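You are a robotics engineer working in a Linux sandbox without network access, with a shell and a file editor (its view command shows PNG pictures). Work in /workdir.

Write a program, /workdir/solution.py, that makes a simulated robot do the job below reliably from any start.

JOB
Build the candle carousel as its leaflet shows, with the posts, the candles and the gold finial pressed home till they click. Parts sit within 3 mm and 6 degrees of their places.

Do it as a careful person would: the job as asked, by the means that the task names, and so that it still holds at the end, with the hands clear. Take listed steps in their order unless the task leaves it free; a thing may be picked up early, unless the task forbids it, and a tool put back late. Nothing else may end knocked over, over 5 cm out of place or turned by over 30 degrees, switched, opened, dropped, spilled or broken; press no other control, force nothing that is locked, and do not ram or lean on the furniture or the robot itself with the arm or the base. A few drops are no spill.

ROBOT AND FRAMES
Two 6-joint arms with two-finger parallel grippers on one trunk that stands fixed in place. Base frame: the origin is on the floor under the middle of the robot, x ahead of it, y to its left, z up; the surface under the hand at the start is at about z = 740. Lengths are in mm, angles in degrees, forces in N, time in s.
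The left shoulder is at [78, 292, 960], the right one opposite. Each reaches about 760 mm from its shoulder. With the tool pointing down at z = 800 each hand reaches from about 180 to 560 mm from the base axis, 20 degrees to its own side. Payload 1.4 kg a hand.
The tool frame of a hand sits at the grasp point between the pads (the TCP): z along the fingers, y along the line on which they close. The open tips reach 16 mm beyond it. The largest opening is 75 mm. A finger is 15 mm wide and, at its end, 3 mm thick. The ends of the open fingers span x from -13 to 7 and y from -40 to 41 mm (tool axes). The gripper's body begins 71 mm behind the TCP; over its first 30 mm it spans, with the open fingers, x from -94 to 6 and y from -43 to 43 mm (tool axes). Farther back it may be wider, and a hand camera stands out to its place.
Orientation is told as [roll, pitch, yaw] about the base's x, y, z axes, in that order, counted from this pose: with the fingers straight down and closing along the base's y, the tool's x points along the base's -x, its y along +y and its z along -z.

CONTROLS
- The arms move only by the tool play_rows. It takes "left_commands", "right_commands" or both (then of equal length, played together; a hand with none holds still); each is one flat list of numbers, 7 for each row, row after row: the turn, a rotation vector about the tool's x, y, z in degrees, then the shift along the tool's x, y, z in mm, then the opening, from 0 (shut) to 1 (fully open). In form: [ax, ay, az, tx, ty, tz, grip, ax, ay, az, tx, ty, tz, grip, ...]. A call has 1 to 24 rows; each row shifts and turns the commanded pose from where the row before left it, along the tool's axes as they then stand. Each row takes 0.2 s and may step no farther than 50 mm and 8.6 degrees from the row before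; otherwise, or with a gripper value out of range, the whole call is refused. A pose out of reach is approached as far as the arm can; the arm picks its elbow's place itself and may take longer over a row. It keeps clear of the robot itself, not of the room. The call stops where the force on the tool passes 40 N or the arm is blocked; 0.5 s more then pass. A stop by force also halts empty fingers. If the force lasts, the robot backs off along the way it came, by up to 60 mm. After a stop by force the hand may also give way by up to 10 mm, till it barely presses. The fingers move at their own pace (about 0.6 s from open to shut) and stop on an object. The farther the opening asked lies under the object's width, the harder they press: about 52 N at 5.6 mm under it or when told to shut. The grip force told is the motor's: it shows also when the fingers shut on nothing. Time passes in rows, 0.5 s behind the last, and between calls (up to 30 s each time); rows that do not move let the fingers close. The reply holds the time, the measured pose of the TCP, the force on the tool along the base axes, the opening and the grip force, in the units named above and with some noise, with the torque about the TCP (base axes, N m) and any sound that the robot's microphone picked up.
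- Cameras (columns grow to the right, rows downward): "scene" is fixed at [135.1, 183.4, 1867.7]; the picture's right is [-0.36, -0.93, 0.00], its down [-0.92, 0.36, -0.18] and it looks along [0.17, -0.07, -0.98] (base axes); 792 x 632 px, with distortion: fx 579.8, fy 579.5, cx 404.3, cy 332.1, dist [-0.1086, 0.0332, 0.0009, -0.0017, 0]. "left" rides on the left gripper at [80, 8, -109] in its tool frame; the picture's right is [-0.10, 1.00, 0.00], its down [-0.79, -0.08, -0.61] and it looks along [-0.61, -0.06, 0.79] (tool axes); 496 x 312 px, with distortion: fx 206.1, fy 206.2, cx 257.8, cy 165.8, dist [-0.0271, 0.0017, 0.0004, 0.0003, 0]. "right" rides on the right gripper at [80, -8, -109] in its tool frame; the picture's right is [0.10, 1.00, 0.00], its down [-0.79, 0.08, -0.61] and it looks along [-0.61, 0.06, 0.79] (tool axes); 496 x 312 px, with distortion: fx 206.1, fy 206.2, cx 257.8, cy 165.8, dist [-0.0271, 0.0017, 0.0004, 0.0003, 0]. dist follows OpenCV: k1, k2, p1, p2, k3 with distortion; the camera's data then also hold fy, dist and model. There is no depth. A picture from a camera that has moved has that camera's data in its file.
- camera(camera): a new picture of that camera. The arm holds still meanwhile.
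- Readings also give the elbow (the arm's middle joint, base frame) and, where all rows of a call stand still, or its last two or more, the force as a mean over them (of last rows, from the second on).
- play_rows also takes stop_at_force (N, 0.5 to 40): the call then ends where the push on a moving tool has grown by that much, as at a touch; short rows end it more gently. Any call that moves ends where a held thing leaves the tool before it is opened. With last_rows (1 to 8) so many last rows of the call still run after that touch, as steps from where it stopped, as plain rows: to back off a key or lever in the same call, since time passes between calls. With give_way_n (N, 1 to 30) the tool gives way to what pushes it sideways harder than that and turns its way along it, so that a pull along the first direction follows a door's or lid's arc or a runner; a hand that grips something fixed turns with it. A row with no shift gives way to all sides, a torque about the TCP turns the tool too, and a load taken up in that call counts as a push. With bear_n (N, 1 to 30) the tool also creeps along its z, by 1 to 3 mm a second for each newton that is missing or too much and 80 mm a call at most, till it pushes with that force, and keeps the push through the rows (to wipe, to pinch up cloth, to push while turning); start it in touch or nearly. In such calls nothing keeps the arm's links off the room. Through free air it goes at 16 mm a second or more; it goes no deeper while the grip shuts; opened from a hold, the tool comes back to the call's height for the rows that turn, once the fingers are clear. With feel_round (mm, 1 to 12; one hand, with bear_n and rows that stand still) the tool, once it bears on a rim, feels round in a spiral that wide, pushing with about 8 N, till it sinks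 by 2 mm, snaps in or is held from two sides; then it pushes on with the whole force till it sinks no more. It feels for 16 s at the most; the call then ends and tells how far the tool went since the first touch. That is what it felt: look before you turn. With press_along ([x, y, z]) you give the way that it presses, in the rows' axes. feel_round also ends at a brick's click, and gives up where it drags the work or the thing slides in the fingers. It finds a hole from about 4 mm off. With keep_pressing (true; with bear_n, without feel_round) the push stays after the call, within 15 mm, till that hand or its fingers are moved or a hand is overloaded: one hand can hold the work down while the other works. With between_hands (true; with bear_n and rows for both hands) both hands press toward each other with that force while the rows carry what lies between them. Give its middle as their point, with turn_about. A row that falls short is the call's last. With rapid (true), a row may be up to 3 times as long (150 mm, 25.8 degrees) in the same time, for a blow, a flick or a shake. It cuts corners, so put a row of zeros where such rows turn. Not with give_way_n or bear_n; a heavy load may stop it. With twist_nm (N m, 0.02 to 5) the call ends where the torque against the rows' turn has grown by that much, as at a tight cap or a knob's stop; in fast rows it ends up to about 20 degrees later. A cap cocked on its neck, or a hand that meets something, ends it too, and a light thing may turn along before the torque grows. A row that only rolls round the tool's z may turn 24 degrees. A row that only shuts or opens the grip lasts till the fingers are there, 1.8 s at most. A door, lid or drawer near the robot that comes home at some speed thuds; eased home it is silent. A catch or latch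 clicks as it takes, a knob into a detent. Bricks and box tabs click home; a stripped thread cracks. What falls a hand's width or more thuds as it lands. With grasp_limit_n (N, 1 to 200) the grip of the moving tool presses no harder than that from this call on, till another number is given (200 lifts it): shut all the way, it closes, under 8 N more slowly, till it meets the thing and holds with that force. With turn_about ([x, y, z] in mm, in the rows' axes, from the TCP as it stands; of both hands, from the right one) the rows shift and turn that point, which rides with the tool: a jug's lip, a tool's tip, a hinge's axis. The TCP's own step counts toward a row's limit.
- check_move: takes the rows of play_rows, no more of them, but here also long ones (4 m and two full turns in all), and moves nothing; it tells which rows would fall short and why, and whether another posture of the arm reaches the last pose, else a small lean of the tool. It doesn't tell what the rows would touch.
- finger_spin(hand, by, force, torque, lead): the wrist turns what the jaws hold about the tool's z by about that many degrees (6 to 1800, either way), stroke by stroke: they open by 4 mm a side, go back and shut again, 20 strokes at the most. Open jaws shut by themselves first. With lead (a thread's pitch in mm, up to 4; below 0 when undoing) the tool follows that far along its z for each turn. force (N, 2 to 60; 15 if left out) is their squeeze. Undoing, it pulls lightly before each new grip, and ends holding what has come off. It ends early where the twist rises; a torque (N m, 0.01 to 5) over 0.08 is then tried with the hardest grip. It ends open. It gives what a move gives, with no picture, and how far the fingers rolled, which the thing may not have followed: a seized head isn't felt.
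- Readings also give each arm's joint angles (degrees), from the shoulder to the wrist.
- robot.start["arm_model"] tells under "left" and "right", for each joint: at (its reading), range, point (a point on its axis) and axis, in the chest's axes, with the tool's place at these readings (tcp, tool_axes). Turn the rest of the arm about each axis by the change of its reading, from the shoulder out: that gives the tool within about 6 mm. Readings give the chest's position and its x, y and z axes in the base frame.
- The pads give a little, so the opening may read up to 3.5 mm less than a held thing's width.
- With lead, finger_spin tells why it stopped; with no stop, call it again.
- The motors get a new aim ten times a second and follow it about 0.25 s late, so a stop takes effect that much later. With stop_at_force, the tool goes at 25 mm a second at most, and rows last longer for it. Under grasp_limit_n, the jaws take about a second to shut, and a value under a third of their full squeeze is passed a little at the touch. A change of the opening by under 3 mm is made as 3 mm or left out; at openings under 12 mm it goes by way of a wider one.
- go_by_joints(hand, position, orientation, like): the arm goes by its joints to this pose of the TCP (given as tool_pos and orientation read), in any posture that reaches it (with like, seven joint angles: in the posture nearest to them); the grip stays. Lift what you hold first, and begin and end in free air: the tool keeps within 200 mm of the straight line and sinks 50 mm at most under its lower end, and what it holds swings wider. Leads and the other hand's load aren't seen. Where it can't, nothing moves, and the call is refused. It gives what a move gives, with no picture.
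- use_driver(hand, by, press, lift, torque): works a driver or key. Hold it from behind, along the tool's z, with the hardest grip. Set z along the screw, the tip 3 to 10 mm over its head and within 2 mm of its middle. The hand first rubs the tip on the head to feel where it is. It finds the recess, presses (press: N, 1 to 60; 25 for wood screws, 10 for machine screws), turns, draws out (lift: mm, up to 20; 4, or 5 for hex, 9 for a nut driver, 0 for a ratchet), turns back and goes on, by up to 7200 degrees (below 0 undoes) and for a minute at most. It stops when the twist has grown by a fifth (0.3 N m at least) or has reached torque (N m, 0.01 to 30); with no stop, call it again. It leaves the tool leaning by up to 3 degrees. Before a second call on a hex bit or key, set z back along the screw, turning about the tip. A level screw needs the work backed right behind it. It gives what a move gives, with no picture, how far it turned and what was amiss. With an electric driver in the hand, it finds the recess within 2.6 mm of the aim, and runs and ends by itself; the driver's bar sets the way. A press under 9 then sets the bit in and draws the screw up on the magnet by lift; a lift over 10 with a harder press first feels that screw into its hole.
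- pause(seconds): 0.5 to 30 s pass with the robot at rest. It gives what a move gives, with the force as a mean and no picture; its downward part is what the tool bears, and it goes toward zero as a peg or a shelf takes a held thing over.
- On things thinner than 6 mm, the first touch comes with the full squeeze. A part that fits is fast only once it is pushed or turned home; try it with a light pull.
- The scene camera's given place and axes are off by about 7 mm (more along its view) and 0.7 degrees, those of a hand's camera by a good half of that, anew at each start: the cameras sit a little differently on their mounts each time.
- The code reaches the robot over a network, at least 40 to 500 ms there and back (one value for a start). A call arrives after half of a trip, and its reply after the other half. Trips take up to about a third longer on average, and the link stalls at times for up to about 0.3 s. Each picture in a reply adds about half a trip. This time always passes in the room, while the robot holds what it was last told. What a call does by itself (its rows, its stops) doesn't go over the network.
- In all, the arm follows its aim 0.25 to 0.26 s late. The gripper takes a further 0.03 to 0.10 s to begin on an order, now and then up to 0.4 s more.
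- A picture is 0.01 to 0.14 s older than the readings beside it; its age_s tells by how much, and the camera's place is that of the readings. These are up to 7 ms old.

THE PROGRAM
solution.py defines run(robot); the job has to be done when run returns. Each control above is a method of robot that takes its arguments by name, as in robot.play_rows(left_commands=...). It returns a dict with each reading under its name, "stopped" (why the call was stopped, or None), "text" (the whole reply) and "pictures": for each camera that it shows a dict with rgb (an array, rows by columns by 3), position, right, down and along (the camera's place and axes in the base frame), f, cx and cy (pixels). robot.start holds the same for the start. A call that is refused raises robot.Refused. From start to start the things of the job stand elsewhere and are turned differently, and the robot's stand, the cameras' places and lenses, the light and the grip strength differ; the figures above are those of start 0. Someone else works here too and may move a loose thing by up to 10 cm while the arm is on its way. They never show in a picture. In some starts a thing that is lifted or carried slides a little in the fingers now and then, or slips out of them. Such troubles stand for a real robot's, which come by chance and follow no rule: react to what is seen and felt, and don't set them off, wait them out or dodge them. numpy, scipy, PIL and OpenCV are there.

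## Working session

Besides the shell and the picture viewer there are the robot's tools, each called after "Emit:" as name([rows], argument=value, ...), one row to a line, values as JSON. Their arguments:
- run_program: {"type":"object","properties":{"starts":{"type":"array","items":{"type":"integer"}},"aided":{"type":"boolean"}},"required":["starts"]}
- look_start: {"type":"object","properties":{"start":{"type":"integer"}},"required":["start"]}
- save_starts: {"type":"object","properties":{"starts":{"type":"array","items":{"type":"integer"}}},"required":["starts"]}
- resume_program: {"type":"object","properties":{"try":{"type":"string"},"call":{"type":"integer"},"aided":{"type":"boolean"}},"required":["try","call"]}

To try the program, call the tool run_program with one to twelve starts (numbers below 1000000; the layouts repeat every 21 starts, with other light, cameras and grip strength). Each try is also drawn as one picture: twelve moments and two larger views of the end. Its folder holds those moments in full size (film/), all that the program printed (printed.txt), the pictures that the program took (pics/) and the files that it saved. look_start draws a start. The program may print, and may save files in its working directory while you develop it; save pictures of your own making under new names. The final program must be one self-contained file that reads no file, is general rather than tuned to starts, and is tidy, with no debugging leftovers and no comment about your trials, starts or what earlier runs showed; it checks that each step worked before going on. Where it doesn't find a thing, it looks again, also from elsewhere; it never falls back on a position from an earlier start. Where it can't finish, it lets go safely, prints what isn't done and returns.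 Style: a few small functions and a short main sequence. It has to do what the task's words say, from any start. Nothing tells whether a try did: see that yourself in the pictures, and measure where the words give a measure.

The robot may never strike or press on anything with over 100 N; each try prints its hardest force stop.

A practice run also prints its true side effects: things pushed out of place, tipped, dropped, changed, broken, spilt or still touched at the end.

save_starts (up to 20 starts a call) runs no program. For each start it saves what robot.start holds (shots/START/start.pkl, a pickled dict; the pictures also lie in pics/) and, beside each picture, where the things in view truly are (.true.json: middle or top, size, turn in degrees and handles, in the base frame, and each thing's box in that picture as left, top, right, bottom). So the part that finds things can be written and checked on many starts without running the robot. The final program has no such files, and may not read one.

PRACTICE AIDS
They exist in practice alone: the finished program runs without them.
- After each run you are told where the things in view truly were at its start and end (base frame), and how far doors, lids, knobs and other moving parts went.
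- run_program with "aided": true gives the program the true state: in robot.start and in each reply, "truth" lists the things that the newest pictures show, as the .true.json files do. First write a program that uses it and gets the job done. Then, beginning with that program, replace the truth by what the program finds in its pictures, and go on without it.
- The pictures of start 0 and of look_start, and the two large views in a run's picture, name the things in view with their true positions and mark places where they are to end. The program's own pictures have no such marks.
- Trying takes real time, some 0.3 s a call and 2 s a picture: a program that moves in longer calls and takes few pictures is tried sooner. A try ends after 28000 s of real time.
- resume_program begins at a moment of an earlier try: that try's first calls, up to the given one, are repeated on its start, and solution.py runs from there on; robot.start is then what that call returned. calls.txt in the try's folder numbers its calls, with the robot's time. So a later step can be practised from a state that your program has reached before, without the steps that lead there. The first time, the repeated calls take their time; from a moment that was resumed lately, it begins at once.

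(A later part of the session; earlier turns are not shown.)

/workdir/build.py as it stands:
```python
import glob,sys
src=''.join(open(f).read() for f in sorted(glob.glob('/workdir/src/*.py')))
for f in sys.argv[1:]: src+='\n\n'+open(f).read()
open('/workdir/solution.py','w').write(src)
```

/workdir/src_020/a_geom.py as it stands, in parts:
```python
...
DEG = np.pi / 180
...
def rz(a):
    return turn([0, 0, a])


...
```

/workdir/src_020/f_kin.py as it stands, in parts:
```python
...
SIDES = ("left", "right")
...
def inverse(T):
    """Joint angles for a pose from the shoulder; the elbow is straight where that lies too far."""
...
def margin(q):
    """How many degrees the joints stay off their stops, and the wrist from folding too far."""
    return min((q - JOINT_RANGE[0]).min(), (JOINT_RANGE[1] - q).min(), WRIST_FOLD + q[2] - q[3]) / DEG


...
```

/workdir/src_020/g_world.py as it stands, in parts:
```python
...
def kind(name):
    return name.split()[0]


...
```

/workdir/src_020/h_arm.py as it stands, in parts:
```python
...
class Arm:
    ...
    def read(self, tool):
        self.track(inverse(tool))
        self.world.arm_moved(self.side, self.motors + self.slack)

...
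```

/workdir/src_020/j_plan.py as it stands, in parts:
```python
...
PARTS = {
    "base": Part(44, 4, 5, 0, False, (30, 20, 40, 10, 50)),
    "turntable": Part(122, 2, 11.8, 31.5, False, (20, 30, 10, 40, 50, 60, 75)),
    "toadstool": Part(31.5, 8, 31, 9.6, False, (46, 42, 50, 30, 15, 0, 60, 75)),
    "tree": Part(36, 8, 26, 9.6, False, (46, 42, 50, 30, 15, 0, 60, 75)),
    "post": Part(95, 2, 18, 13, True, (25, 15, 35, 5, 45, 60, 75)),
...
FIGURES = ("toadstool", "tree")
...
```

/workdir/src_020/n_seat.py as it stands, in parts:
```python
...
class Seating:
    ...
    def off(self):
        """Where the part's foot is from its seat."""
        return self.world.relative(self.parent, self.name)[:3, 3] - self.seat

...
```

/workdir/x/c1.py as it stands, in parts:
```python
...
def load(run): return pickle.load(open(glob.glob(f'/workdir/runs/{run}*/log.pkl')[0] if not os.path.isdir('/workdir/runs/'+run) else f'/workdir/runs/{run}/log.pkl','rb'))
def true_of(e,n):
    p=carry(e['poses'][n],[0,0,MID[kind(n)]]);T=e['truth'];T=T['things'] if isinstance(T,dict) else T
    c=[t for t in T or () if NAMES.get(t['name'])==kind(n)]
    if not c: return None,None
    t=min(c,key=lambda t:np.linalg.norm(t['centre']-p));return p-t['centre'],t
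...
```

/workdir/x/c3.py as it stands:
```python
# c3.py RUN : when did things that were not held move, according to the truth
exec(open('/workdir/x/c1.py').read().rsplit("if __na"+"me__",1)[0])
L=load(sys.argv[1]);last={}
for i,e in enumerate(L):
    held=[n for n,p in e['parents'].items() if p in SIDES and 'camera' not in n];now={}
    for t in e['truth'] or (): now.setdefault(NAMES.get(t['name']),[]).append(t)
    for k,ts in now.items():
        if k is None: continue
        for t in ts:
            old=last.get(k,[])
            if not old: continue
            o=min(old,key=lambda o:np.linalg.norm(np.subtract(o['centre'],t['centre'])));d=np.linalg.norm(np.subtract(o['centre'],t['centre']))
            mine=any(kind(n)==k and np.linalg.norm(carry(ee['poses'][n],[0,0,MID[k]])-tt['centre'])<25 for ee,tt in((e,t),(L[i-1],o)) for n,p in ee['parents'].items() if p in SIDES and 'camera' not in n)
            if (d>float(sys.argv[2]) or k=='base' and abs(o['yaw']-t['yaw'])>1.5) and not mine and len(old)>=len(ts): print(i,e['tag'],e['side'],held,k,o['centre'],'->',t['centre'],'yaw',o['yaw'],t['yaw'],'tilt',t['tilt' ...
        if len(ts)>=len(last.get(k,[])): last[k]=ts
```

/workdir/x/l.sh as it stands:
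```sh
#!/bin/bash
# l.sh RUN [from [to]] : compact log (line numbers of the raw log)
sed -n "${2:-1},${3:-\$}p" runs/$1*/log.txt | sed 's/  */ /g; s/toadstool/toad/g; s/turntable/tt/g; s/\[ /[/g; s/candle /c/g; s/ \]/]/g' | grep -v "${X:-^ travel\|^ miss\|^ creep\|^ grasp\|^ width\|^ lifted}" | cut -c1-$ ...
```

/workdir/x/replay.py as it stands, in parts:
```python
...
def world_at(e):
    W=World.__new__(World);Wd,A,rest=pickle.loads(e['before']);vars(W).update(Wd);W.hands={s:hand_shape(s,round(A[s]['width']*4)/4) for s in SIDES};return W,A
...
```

```bash
cd /workdir && n=$(grep -n "^SLIPPED" runs/020_start10/log.txt | cut -d: -f1); X='^ spin\|^ miss' x/l.sh 020_start10 $((n-14)) $((n+6)) | cut -c1-170;  python3 x/c3.py 020_start10 4.5 | sed 's/\.0//g' | head; n=$(grep -n "^toadstool 2 109 right" runs/020_start10/log.txt | cut -d: -f1); X='^ spin\|^ miss\|^ survey' x/l.sh 020_start10 $n $((n+14)) | cut -c1-130;n=$(grep -n "^toadstool 2 72" runs/020_start10/log.txt | cut -d: -f1); X='^ spin\|^ miss' x/l.sh 020_start10 $n $((n+62)) | cut -c1-110; grep -h "SLIPPED\|!!" runs/01[5-9]*/log.txt runs/020*/log.txt | cut -c1-200
```

```text
 look 88 base 0.75 0.4/0.0, tt 0.79 0.1/0.0, toad 1 0.76 0.0/0.0
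 creep 4 0.25
 creep 4 -0.42
 look 89 base 0.77 0.3/0.0, tt 0.79 0.0/0.0, toad 1 0.71 0.0/0.0
 creep 4 0.33
 !! stopped in row 5 (left hand): the held thing left the tool; the commanded pose is now the measured one
 drop [-5.8 0. 9.55] tilt 1.0 F [-0. 0. 1.] t 462.4 
 sink [-6.51 0.16 1.86] tilt 1.3 F [-3. 1. 3.] t 465.4 
 sink [-6.37 0.2 0.79] tilt 1.1 F [-3. 1. 5.] t 467.1 
SLIPPED toad 1 [449.57 69.1 807.43] 
TROUBLE the toad 1 is lost
 survey left 90 base 0.83, block 0.98, fan 0.55, finial 0.62, tt 0.76, post 1 0.75, post 2 0.68, c1 1.00, c2 0.96, c3 1.00, c4 1.00, NEW toad 1 0.68
 survey scene 91 base 0.94, block 0.92, fan 0.82, bridge 0.32, toad 1 0.00, toad 2 0.96, tree 1.00, finial 0.95, tt 0.81, post 1 0.67, post 2 0.71, c1 0.80, c2 0.84, c3 0
 survey scene 92 base 0.95, block 0.95, fan 0.83, bridge 0.31, toad 1 0.00, toad 2 0.96, tree 1.00, finial 0.95, tt 0.80, post 1 0.65, post 2 0.73, c1 0.80, c2 0.85, c3 0
toad 2 110 left 46 t 473.0
 travel left 1 err [-0.44 0.72 2.03] t 481.6 
90 survey left [] base [489, 42, 768] -> [495, 38, 768] yaw -104 -103 tilt 0
90 survey left [] turntable [488, 42, 855] -> [496, 38, 855] yaw -125 -128 tilt 0
96 look left ['toadstool 2'] toadstool [475, 54, 807] -> [473, 49, 806] yaw -30 -15 tilt 11
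97 look left ['toadstool 2'] toadstool [473, 49, 806] -> [468, 31, 788] yaw -15 -3 tilt 76
99 look left ['toadstool 2'] toadstool [469, 31, 788] -> [478, 27, 788] yaw -3 -8 tilt 76
102 look left ['toadstool 2'] toadstool [478, 27, 788] -> [481, 21, 788] yaw -8 -10 tilt 76
197 look right [] toadstool [357, -79, 763] -> [440, -85, 754] yaw -93 -95 tilt 77
224 look left [] tree [462, 44, 805] -> [495, 5, 805] yaw -159 -60 tilt 0
230 look right [] tree [495, 5, 805] -> [483, 7, 805] yaw -60 -80 tilt 0
toad 2 109 right 46 t 946.6
 travel left 1 err [-1.26 1.18 1.7] t 957.4 
 travel right 1 err [1.02 0.8 3.98] t 966.3 
 look 196 toad 2 0.86 4.7/1.0
 travel right 1 err [-1.84 1.19 0.68] t 971.5 
 look 197 toad 2 0.25 0.0/0.0
 grasp err [0.36 -2.33 1.4]
 grasp err [-0.72 -0.14 0.1]
 width 0.0 43.9 
TROUBLE the fingers did not close on the toad 2
 travel right 1 err [-0.47 -0.05 2.27] t 991.2 
 travel left 1 err [0.07 -1.61 -2.17] t 998.8 
toad 2 72 left 50 t 1127.9
 travel right 1 err [-1.72 0.81 1.25] t 1138.2 
 travel left 1 err [1.86 -0.67 -2.28] t 1146.4 
 look 222 base 0.88 0.6/0.0, tree 0.90 0.6/0.5, tt 0.80 1.1/0.9
 travel left 1 err [1.98 -0.89 1.59] t 1149.5 
 look 223 base 0.85 0.7/0.0, tree 0.79 0.7/0.1, tt 0.79 0.5/0.2
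 grasp err [3.35 -1.8 0.75]
 grasp err [-0.59 -0.53 -2.59]
 grasp err [-0.56 -0.55 -2.5]
 spun [-0.33 -0.82 25.19] [-3.3, 4.5, 0.0] 10.8 
 look 224 base 0.90 0.9/0.0, tt 0.78 1.0/0.9, tree 0.93 0.9/0.1
 survey scene 225 base 0.58, block 0.62, fan 0.83, bridge 0.40, toad 1 0.98, toad 2 0.32, finial 0.95, tt 0.41
 travel left 3 err [1.3 -0.75 0.34] t 1173.9 
 survey left 226 base 0.86, block 0.98, fan 0.65, bridge 0.99, toad 2 0.71, finial 0.69, post 1 0.90, post 2 0
 travel left 1 err [1.27 -0.85 1.07] t 1182.8 
 travel right 1 err [-1. 0.86 -0.66] t 1190.8 
 survey right 227 base 0.82, block 0.99, fan 0.78, bridge 1.00, toad 1 0.62, tt 0.85, post 1 0.85, post 2 1.00
toad 2 74 left 50 t 1190.8
 travel right 1 err [-0.1 0.22 -1.66] t 1196.7 
 look 228 base 0.89 1.7/0.0, tree 0.93 0.1/0.0, tt 0.82 0.4/0.1
 travel right 1 err [-0.83 0.72 1.04] t 1199.9 
 look 229 base 0.93 0.7/0.0, tree 0.84 0.2/0.0, tt 0.84 0.1/0.1
 grasp err [0.69 -1.66 1.25]
 spun [-0.6 -0.17 25.1] [-2.1, -2.1, -0.4] 10.8 
 look 230 base 0.89 0.9/0.0, tt 0.86 1.0/0.9, tree 1.00 0.6/0.1
 survey scene 231 base 0.94, block 0.33, fan 0.30, bridge 0.98, toad 1 0.98, toad 2 0.95, finial 0.90, tt 0.55
 travel right 2 err [-0.76 0.24 2.72] t 1219.8 
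 travel left 1 err [-0.45 -1.24 -1.81] t 1227.4 
 survey left 232 base 0.79, block 0.91, fan 0.54, bridge 1.00, toad 2 0.75, finial 0.66, tt 0.28, post 1 0.96,
 travel left 1 err [1.23 -0.14 1.39] t 1236.0 
 travel right 1 err [-0.69 0.62 0.53] t 1244.0 
 survey right 233 base 0.82, block 0.98, fan 0.79, bridge 1.00, toad 1 0.67, tt 0.84, post 1 0.85, post 2 1.00
toad 2 74 left 50 t 1244.0
 travel right 1 err [0.04 -0.2 1.9] t 1254.0 
 travel left 2 err [-2.56 -4.18 0.27] t 1268.1 
 look 234 toad 2 0.93 3.1/1.0
 travel left 1 err [2.02 2.4 0.57] t 1271.0 
 look 235 toad 2 0.89 1.6/0.5
 grasp err [-4.27 1.36 -0.15]
 grasp err [-1.53 -1.74 3.22]
 grasp err [-0.56 -1.67 1.14]
 width 29.2 57.9 
 lifted 29.2 
 look 236 toad 2 0.45 0.0/0.0
 look 237 toad 2 0.46 2.5/2.5
 in hand [-4.39 -0.41 2.9 0.15 -7.03 0.16]
 travel left 3 err [-0.6 1.08 -1.93] t 1284.8 
 look 238 base 0.88 0.7/0.1, tt 0.83 0.5/0.4, tree 0.95 0.2/0.1, toad 2 0.27 0.0/0.0
 look 239 toad 2 0.30 0.0/0.0
TROUBLE the toad 2 sits badly in the fingers
 survey left 240 base 0.89, block 0.97, fan 0.58, tt 0.88, post 1 0.61, c2 0.96, c3 1.00, tree 0.90, toad 2 0.
 survey scene 241 base 0.77, block 0.94, fan 0.82, bridge 0.32, toad 1 0.98, finial 0.95, tt 0.63, post 1 0.66
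 travel left 1 err [0.14 1.19 -0.7] t 1291.0 
 look 242 base 0.89 0.7/0.0, tt 0.84 0.3/0.1, tree 0.91 0.1/0.0, toad 2 0.28 0.0/0.0
 look 243 toad 2 0.27 0.0/0.0
TROUBLE the toad 2 sits badly in the fingers
 survey left 244 base 0.89, block 1.00, fan 0.67, tt 0.85, post 1 0.69, c2 0.96, c3 1.00, tree 0.90, toad 2 0.
   !! stopped in row 5 (left hand): the held thing left the tool; the commanded pose is now the measured one
SLIPPED toadstool 1 [449.57  69.1  807.43] 
```

```bash
cd /workdir && python3 x/show2.py 020_start10 196:toadstool_2 197:toadstool_2 234:toadstool_2 235:toadstool_2 236:toadstool_2 238:toadstool_2 90:toadstool_1 89:toadstool_1; python3 x/c1.py 020_start10 toadstool_2 195 198;python3 x/c1.py 020_start10 toadstool_2 233 239
```

```text
195 toad [-0.3  0.3 -0.4] [357.0, -79.0, 763.0] y-93 t0
196 toad [ 0.7  1.1 -0.1] [357.0, -79.0, 763.0] y-93 t0
197 toad [-54.9  63.    8.9] [440.0, -85.0, 754.0] y-95 t77
198 toad [1.5 0.9 0.2] [440.0, -85.0, 754.0] y-95 t77
233 toad [ 1.4  0.6 -0. ] [440.0, -85.0, 754.0] y-95 t77
234 toad [-1.7 -1.4 -0.6] [440.0, -85.0, 754.0] y-95 t77
235 toad [-2.  -1.5 -1. ] [440.0, -85.0, 754.0] y-95 t77
236 toad [-2.  -3.9 -0.2] [443.0, -86.0, 788.0] y-91 t77
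237 toad [-0.3 -3.8 -2.1] [443.0, -86.0, 788.0] y-91 t77
238 toad [ 5.2 -1.9 -2. ] [473.0, 69.0, 829.0] y28 t27
239 toad [ 5.1 -1.9 -2.1] [473.0, 69.0, 829.0] y28 t27
```

View /workdir/v/s.png

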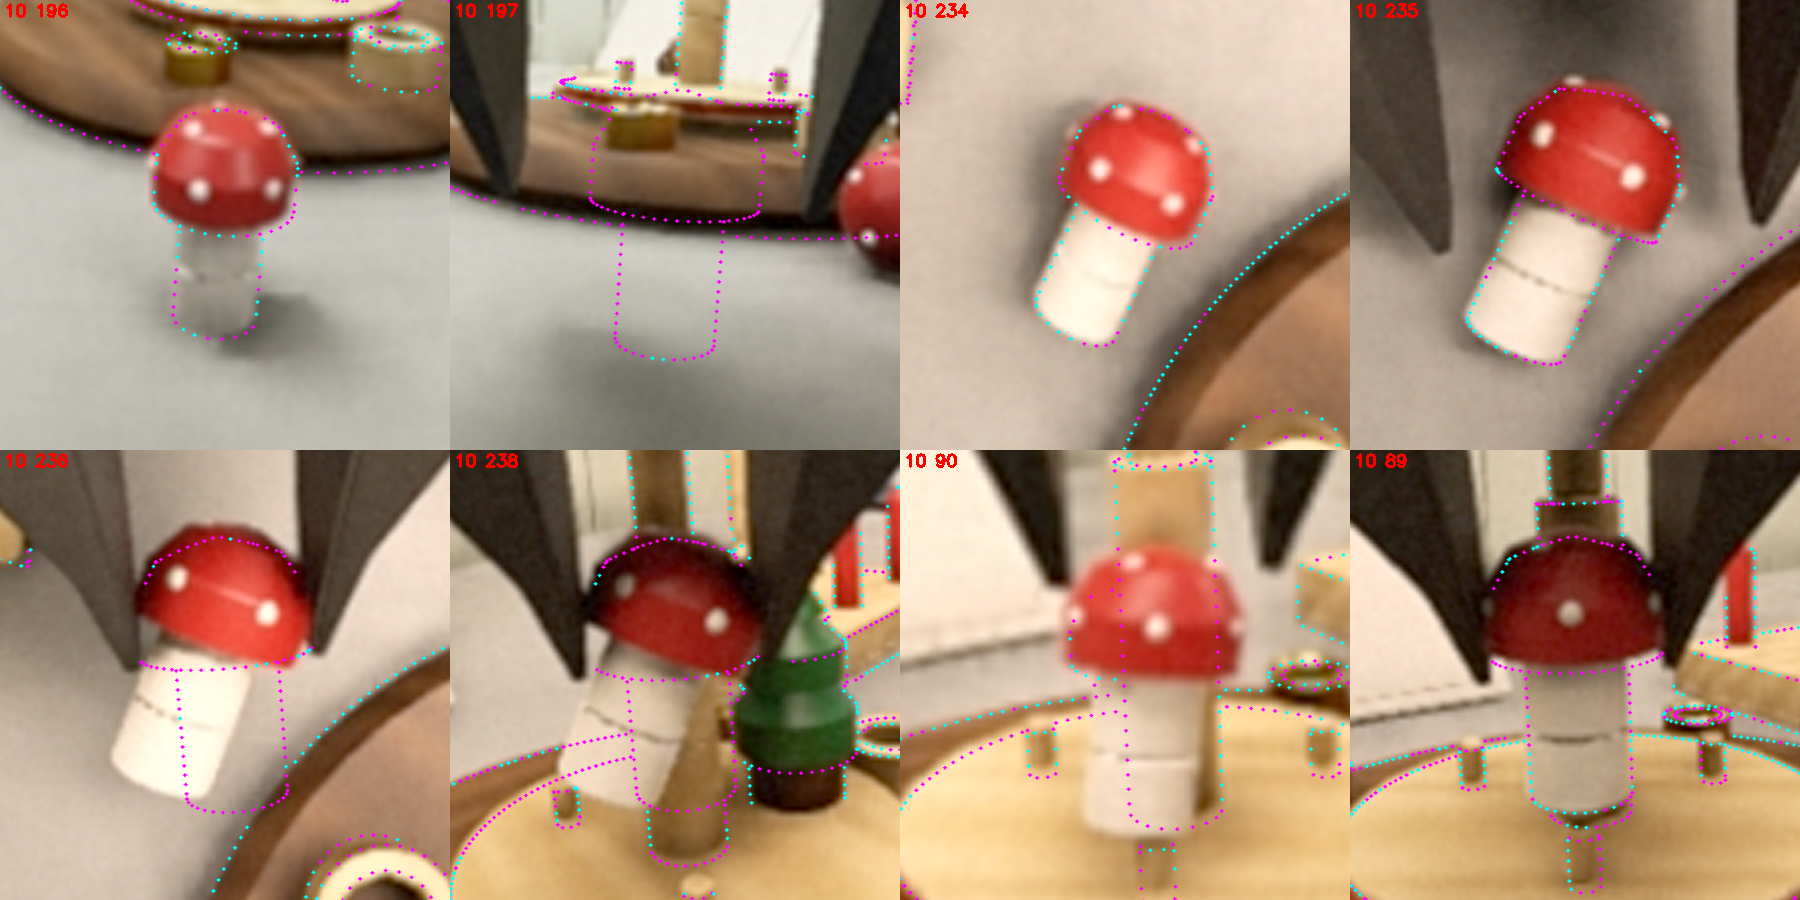

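```bash
cd /workdir && python3 - <<'EOF'
__name__='x'
exec(open('/workdir/x/replay.py').read().rsplit("if __na"+"me__",1)[0])
L=load('020_start0')
for i in (237,238,239):
    W,A=world_at(L[i]);a=A['right'];print(a['motors']/DEG,inverse(a['aim'])/DEG,'margin %.1f'%margin(a['motors']),a['way'])
EOF
X='^ spin\|^ miss\|^ creep\|^ travel\|^ sink\|^ hover\|^ drop\|^ width\|^ lifted' x/l.sh 020_start6 40 100 | cut -c1-120 | head -42; x/l.sh 020_start8 | grep -B6 -A3 "c1 sits badly" | cut -c1-130
```

```text
[ 59.92  81.04 -76.24 -45.88 -36.57 -33.89] [ 59.56  75.9  -65.   -52.7  -36.17 -33.09] margin -10.2 [-1. -1.  1. -1.  1.  1.]
[ 59.67  81.06 -76.24 -46.15 -36.46 -33.71] [ 59.26  76.34 -65.21 -52.52 -36.31 -33.27] margin -10.2 [-1. -0. -0. -0. -0. -0.]
[ 60.57  79.95 -68.45 -53.11 -38.07 -33.23] [ 60.11  81.28 -65.   -49.41 -37.54 -33.62] margin -2.5 [ 0. -1. -1.  1.  0.  0.]
tree 106 left 46 t 105.4
 look 15 tree 0.92 1.5/0.2
 look 16 tree 0.79 1.8/0.3
 grasp err [3.77 0.51 3.36]
 grasp err [2.54 0.54 1.39]
 grasp err [2.08 0.21 1.33]
 look 17 tree 0.82 0.6/0.6
 in hand [-0.39 -0.37 0.31 0.11 -0.04 -0.12]
 look 18 base 0.77 2.6/1.7, tt 0.77 1.8/1.4, tree 0.75 0.2/0.2
 look 19 base 0.76 0.6/0.0, tt 0.78 0.4/0.3, tree 0.60 0.1/0.1
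 look 20 base 0.75 0.6/0.1, tt 0.78 0.1/0.1, tree 0.63 0.0/0.0
 look 21 base 0.73 0.9/0.0, tt 0.75 0.3/0.1, tree 0.63 0.1/0.1
 in [2.96 0.15 0.39] tilt 0.4 F [-0. 0. -1.] t 148.9 
 look 22 base 0.75 0.9/0.0, tt 0.70 1.2/1.1, tree 0.84 1.9/1.7
 seated tree [0.28 -1.36 -0.01 0.52 0.46 0.02] clicked False True
 survey scene 23 base 0.91, block 0.98, fan 0.85, bridge 1.00, toad 1 0.00, tt 0.64, post 1 0.61, post 2 0.72, c1 0.96, 
 survey left 24 base 0.89, block 0.94, post 1 0.87, c2 0.88, NEW toad 1 0.55
 survey left 25 base 0.69, block 0.89, toad 1 0.37, tt 0.63, RE toad 1 0.51, NEW toad 2 0.76
toad 1 None t 165.4
 look 26 base 0.88 4.2/0.9, tree 0.84 0.5/0.1, tt 0.67 1.2/0.4
 look 27 base 0.92 2.0/0.9, tree 0.88 0.3/0.1, tt 0.75 0.3/0.1
 grasp err [1.57 -1.59 2.67]
 grasp err [-0.81 1.84 -1.04]
 spun [-0.13 -0.44 25.7] [-4.1, -1.3, -0.8] 10.8 
 look 28 base 0.71 1.0/0.2, tt 0.82 0.8/0.6, tree 0.81 0.8/0.2
 survey scene 29 base 0.89, block 0.96, fan 0.86, bridge 0.99, toad 1 0.00, toad 2 0.00, finial 0.00, tt 0.64, post 1 0.
 look 171 block 0.95 0.6/0.0, c1 0.96 0.2/0.1
 look 172 block 0.95 0.8/0.1, c1 0.94 0.3/0.2
 look 173 c1 0.98 0.4/0.4
 in hand [-0.69 0.24 0.28 -0.14 -0.57 0.07]
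 look 174 base 0.97 0.7/0.0, tt 0.82 0.6/0.5, post 1 0.93 1.1/1.0, post 2 0.79 0.4/0.3, toad 1 0.66 3.3/2.6, toad 2 0.59 0.9/0.1, 
 look 175 
TROUBLE the c1 sits badly in the fingers
 survey left 176 base 0.96, block 0.95, tt 0.79, post 1 0.93, post 2 0.84, c4 0.96, toad 1 0.69, toad 2 0.67, tree 0.87
 survey scene 177 base 0.55, block 0.94, fan 0.82, bridge 0.99, finial 0.25, tt 0.35, post 1 0.00, post 2 0.24, c2 0.71, c3 0.62, 
 look 178 base 0.91 0.4/0.0, tt 0.74 1.0/1.0, post 2 0.73 0.2/0.0, toad 1 0.46 1.9/0.8, toad 2 0.46 0.3/0.0, tree 0.82 0.7/0.1, c1
```

```bash
cd /workdir && cat > x/c5.py <<'EOF'
# true lateral offsets before each drop (from truth) and whether the part got in
exec(open('/workdir/x/replay.py').read().rsplit("if __na"+"me__",1)[0])
import re
R={}
for f in sorted(glob.glob(f'/workdir/runs/{sys.argv[1]}*/')):
    L=load(f.split('/')[-2]);lines=open(f+'log.txt').read().split('\n');look=None
    for j,l in enumerate(lines):
        m=re.match(r'\s+look (\d+)',l)
        if m: look=int(m[1])
        m=re.match(r'\s+drop \[([^\]]*)\]',l)
        if m:
            e=L[look];n=next(n for n,p in e['parents'].items() if p in SIDES and 'camera' not in n);ref='turntable' if kind(n) in FIGURES+('fan','finial') else 'base'
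            W,A=world_at(e);a,b=true_of(e,n)[0],true_of(e,ref)[0]
            if a is None or b is None: continue
            bias=(a-b)@rz(A[e['side']]['motors'][0]);off=np.array([float(v) for v in m[1].split()])-bias
            z=[float(x.split(']')[0].split()[-1]) for x in lines[j+1:j+5] if re.match(r'\s+sink',x)];F=[x.split('F [')[1].split(']')[0].split() for x in lines[j+1:j+5] if re.match(r'\s+sink',x)]
            ok=min(z)-bias[2]<(5 if PARTS[kind(n)].clicks else 3.5);R.setdefault(kind(n),[]).append((np.hypot(*off[:2]),ok,off[0],off[1]))
for k,v in R.items():
    v=np.array(v);print(k,' '.join(f'<{b}:{int(v[m,1].sum())}/{m.sum()}' for a,b in zip((0,1,2,3,4,5,6,8),(1,2,3,4,5,6,8,50)) for m in [(v[:,0]>=a)&(v[:,0]<b)] if m.any()))
EOF
python3 x/c5.py 020
```

```text
turntable <1:1/1 <2:2/2 <3:3/3 <4:2/2 <6:1/1
toadstool <2:1/3 <3:5/7 <4:9/15 <5:16/29 <6:25/34 <8:43/75 <50:30/46
tree <3:1/1 <4:3/4 <5:0/1 <6:1/2 <8:4/9 <50:1/7
post <1:1/1 <2:1/1 <3:1/2 <4:1/1
candle <1:3/3 <2:8/11 <3:1/1 <4:4/6 <5:1/4 <6:2/4 <8:1/2 <50:2/3
bridge <2:2/3
fan <3:1/1 <4:1/1 <6:0/2 <8:0/1
finial <1:1/1 <3:5/5 <4:2/2 <5:1/1 <6:7/7 <8:1/3 <50:1/3
```

```bash
cd /workdir && ls && wc -l src/*.py && cat mk.py && cat x/r6.py
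```

```text
build.py
mk.py
mont.py
pics
runs
shots
solution.py
src
src_020
start0
tab.py
v
x
    75 src/a_geom.py
   102 src/b_shape.py
    66 src/c_parts.py
   157 src/d_vision.py
    58 src/e_fit.py
    69 src/f_kin.py
   195 src/g_world.py
   148 src/h_arm.py
   113 src/i_room.py
   185 src/j_plan.py
   150 src/k_find.py
   155 src/l_shop.py
   117 src/m_work.py
   153 src/n_seat.py
   219 src/o_build.py
  1962 total
import sys,json,subprocess,glob
# mk.py runfile [start ...]: builds solution.py with the aids; TRUTH from the saved start of that layout
args=sys.argv[1:];extra=['x/aid.py']
if len(args)>1:
    th={}
    for s in (int(args[1])%21,int(args[1])%21+21):
        for f in glob.glob(f'shots/{s}/pics/000_*.true.json'):
            for t in json.load(open(f))['things']: th[(t['name'],tuple(t['centre']))]={k:t[k] for k in('name','centre','yaw','tilt')}
    open('x/_truth.py','w').write('TRUTH='+repr(list(th.values()))+'\n');extra.append('x/_truth.py');print(len(th),'things')
subprocess.run(['python3','build.py']+extra+[args[0]])
def run(robot):
    try:
        builder=Builder(Spy(robot));builder.build();builder.clear_hands();print('OPEN',[n for s in builder.open_steps() for n in s[0]])
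    except Exception:
        import traceback;traceback.print_exc(file=sys.stdout)
    finally: dump()
```

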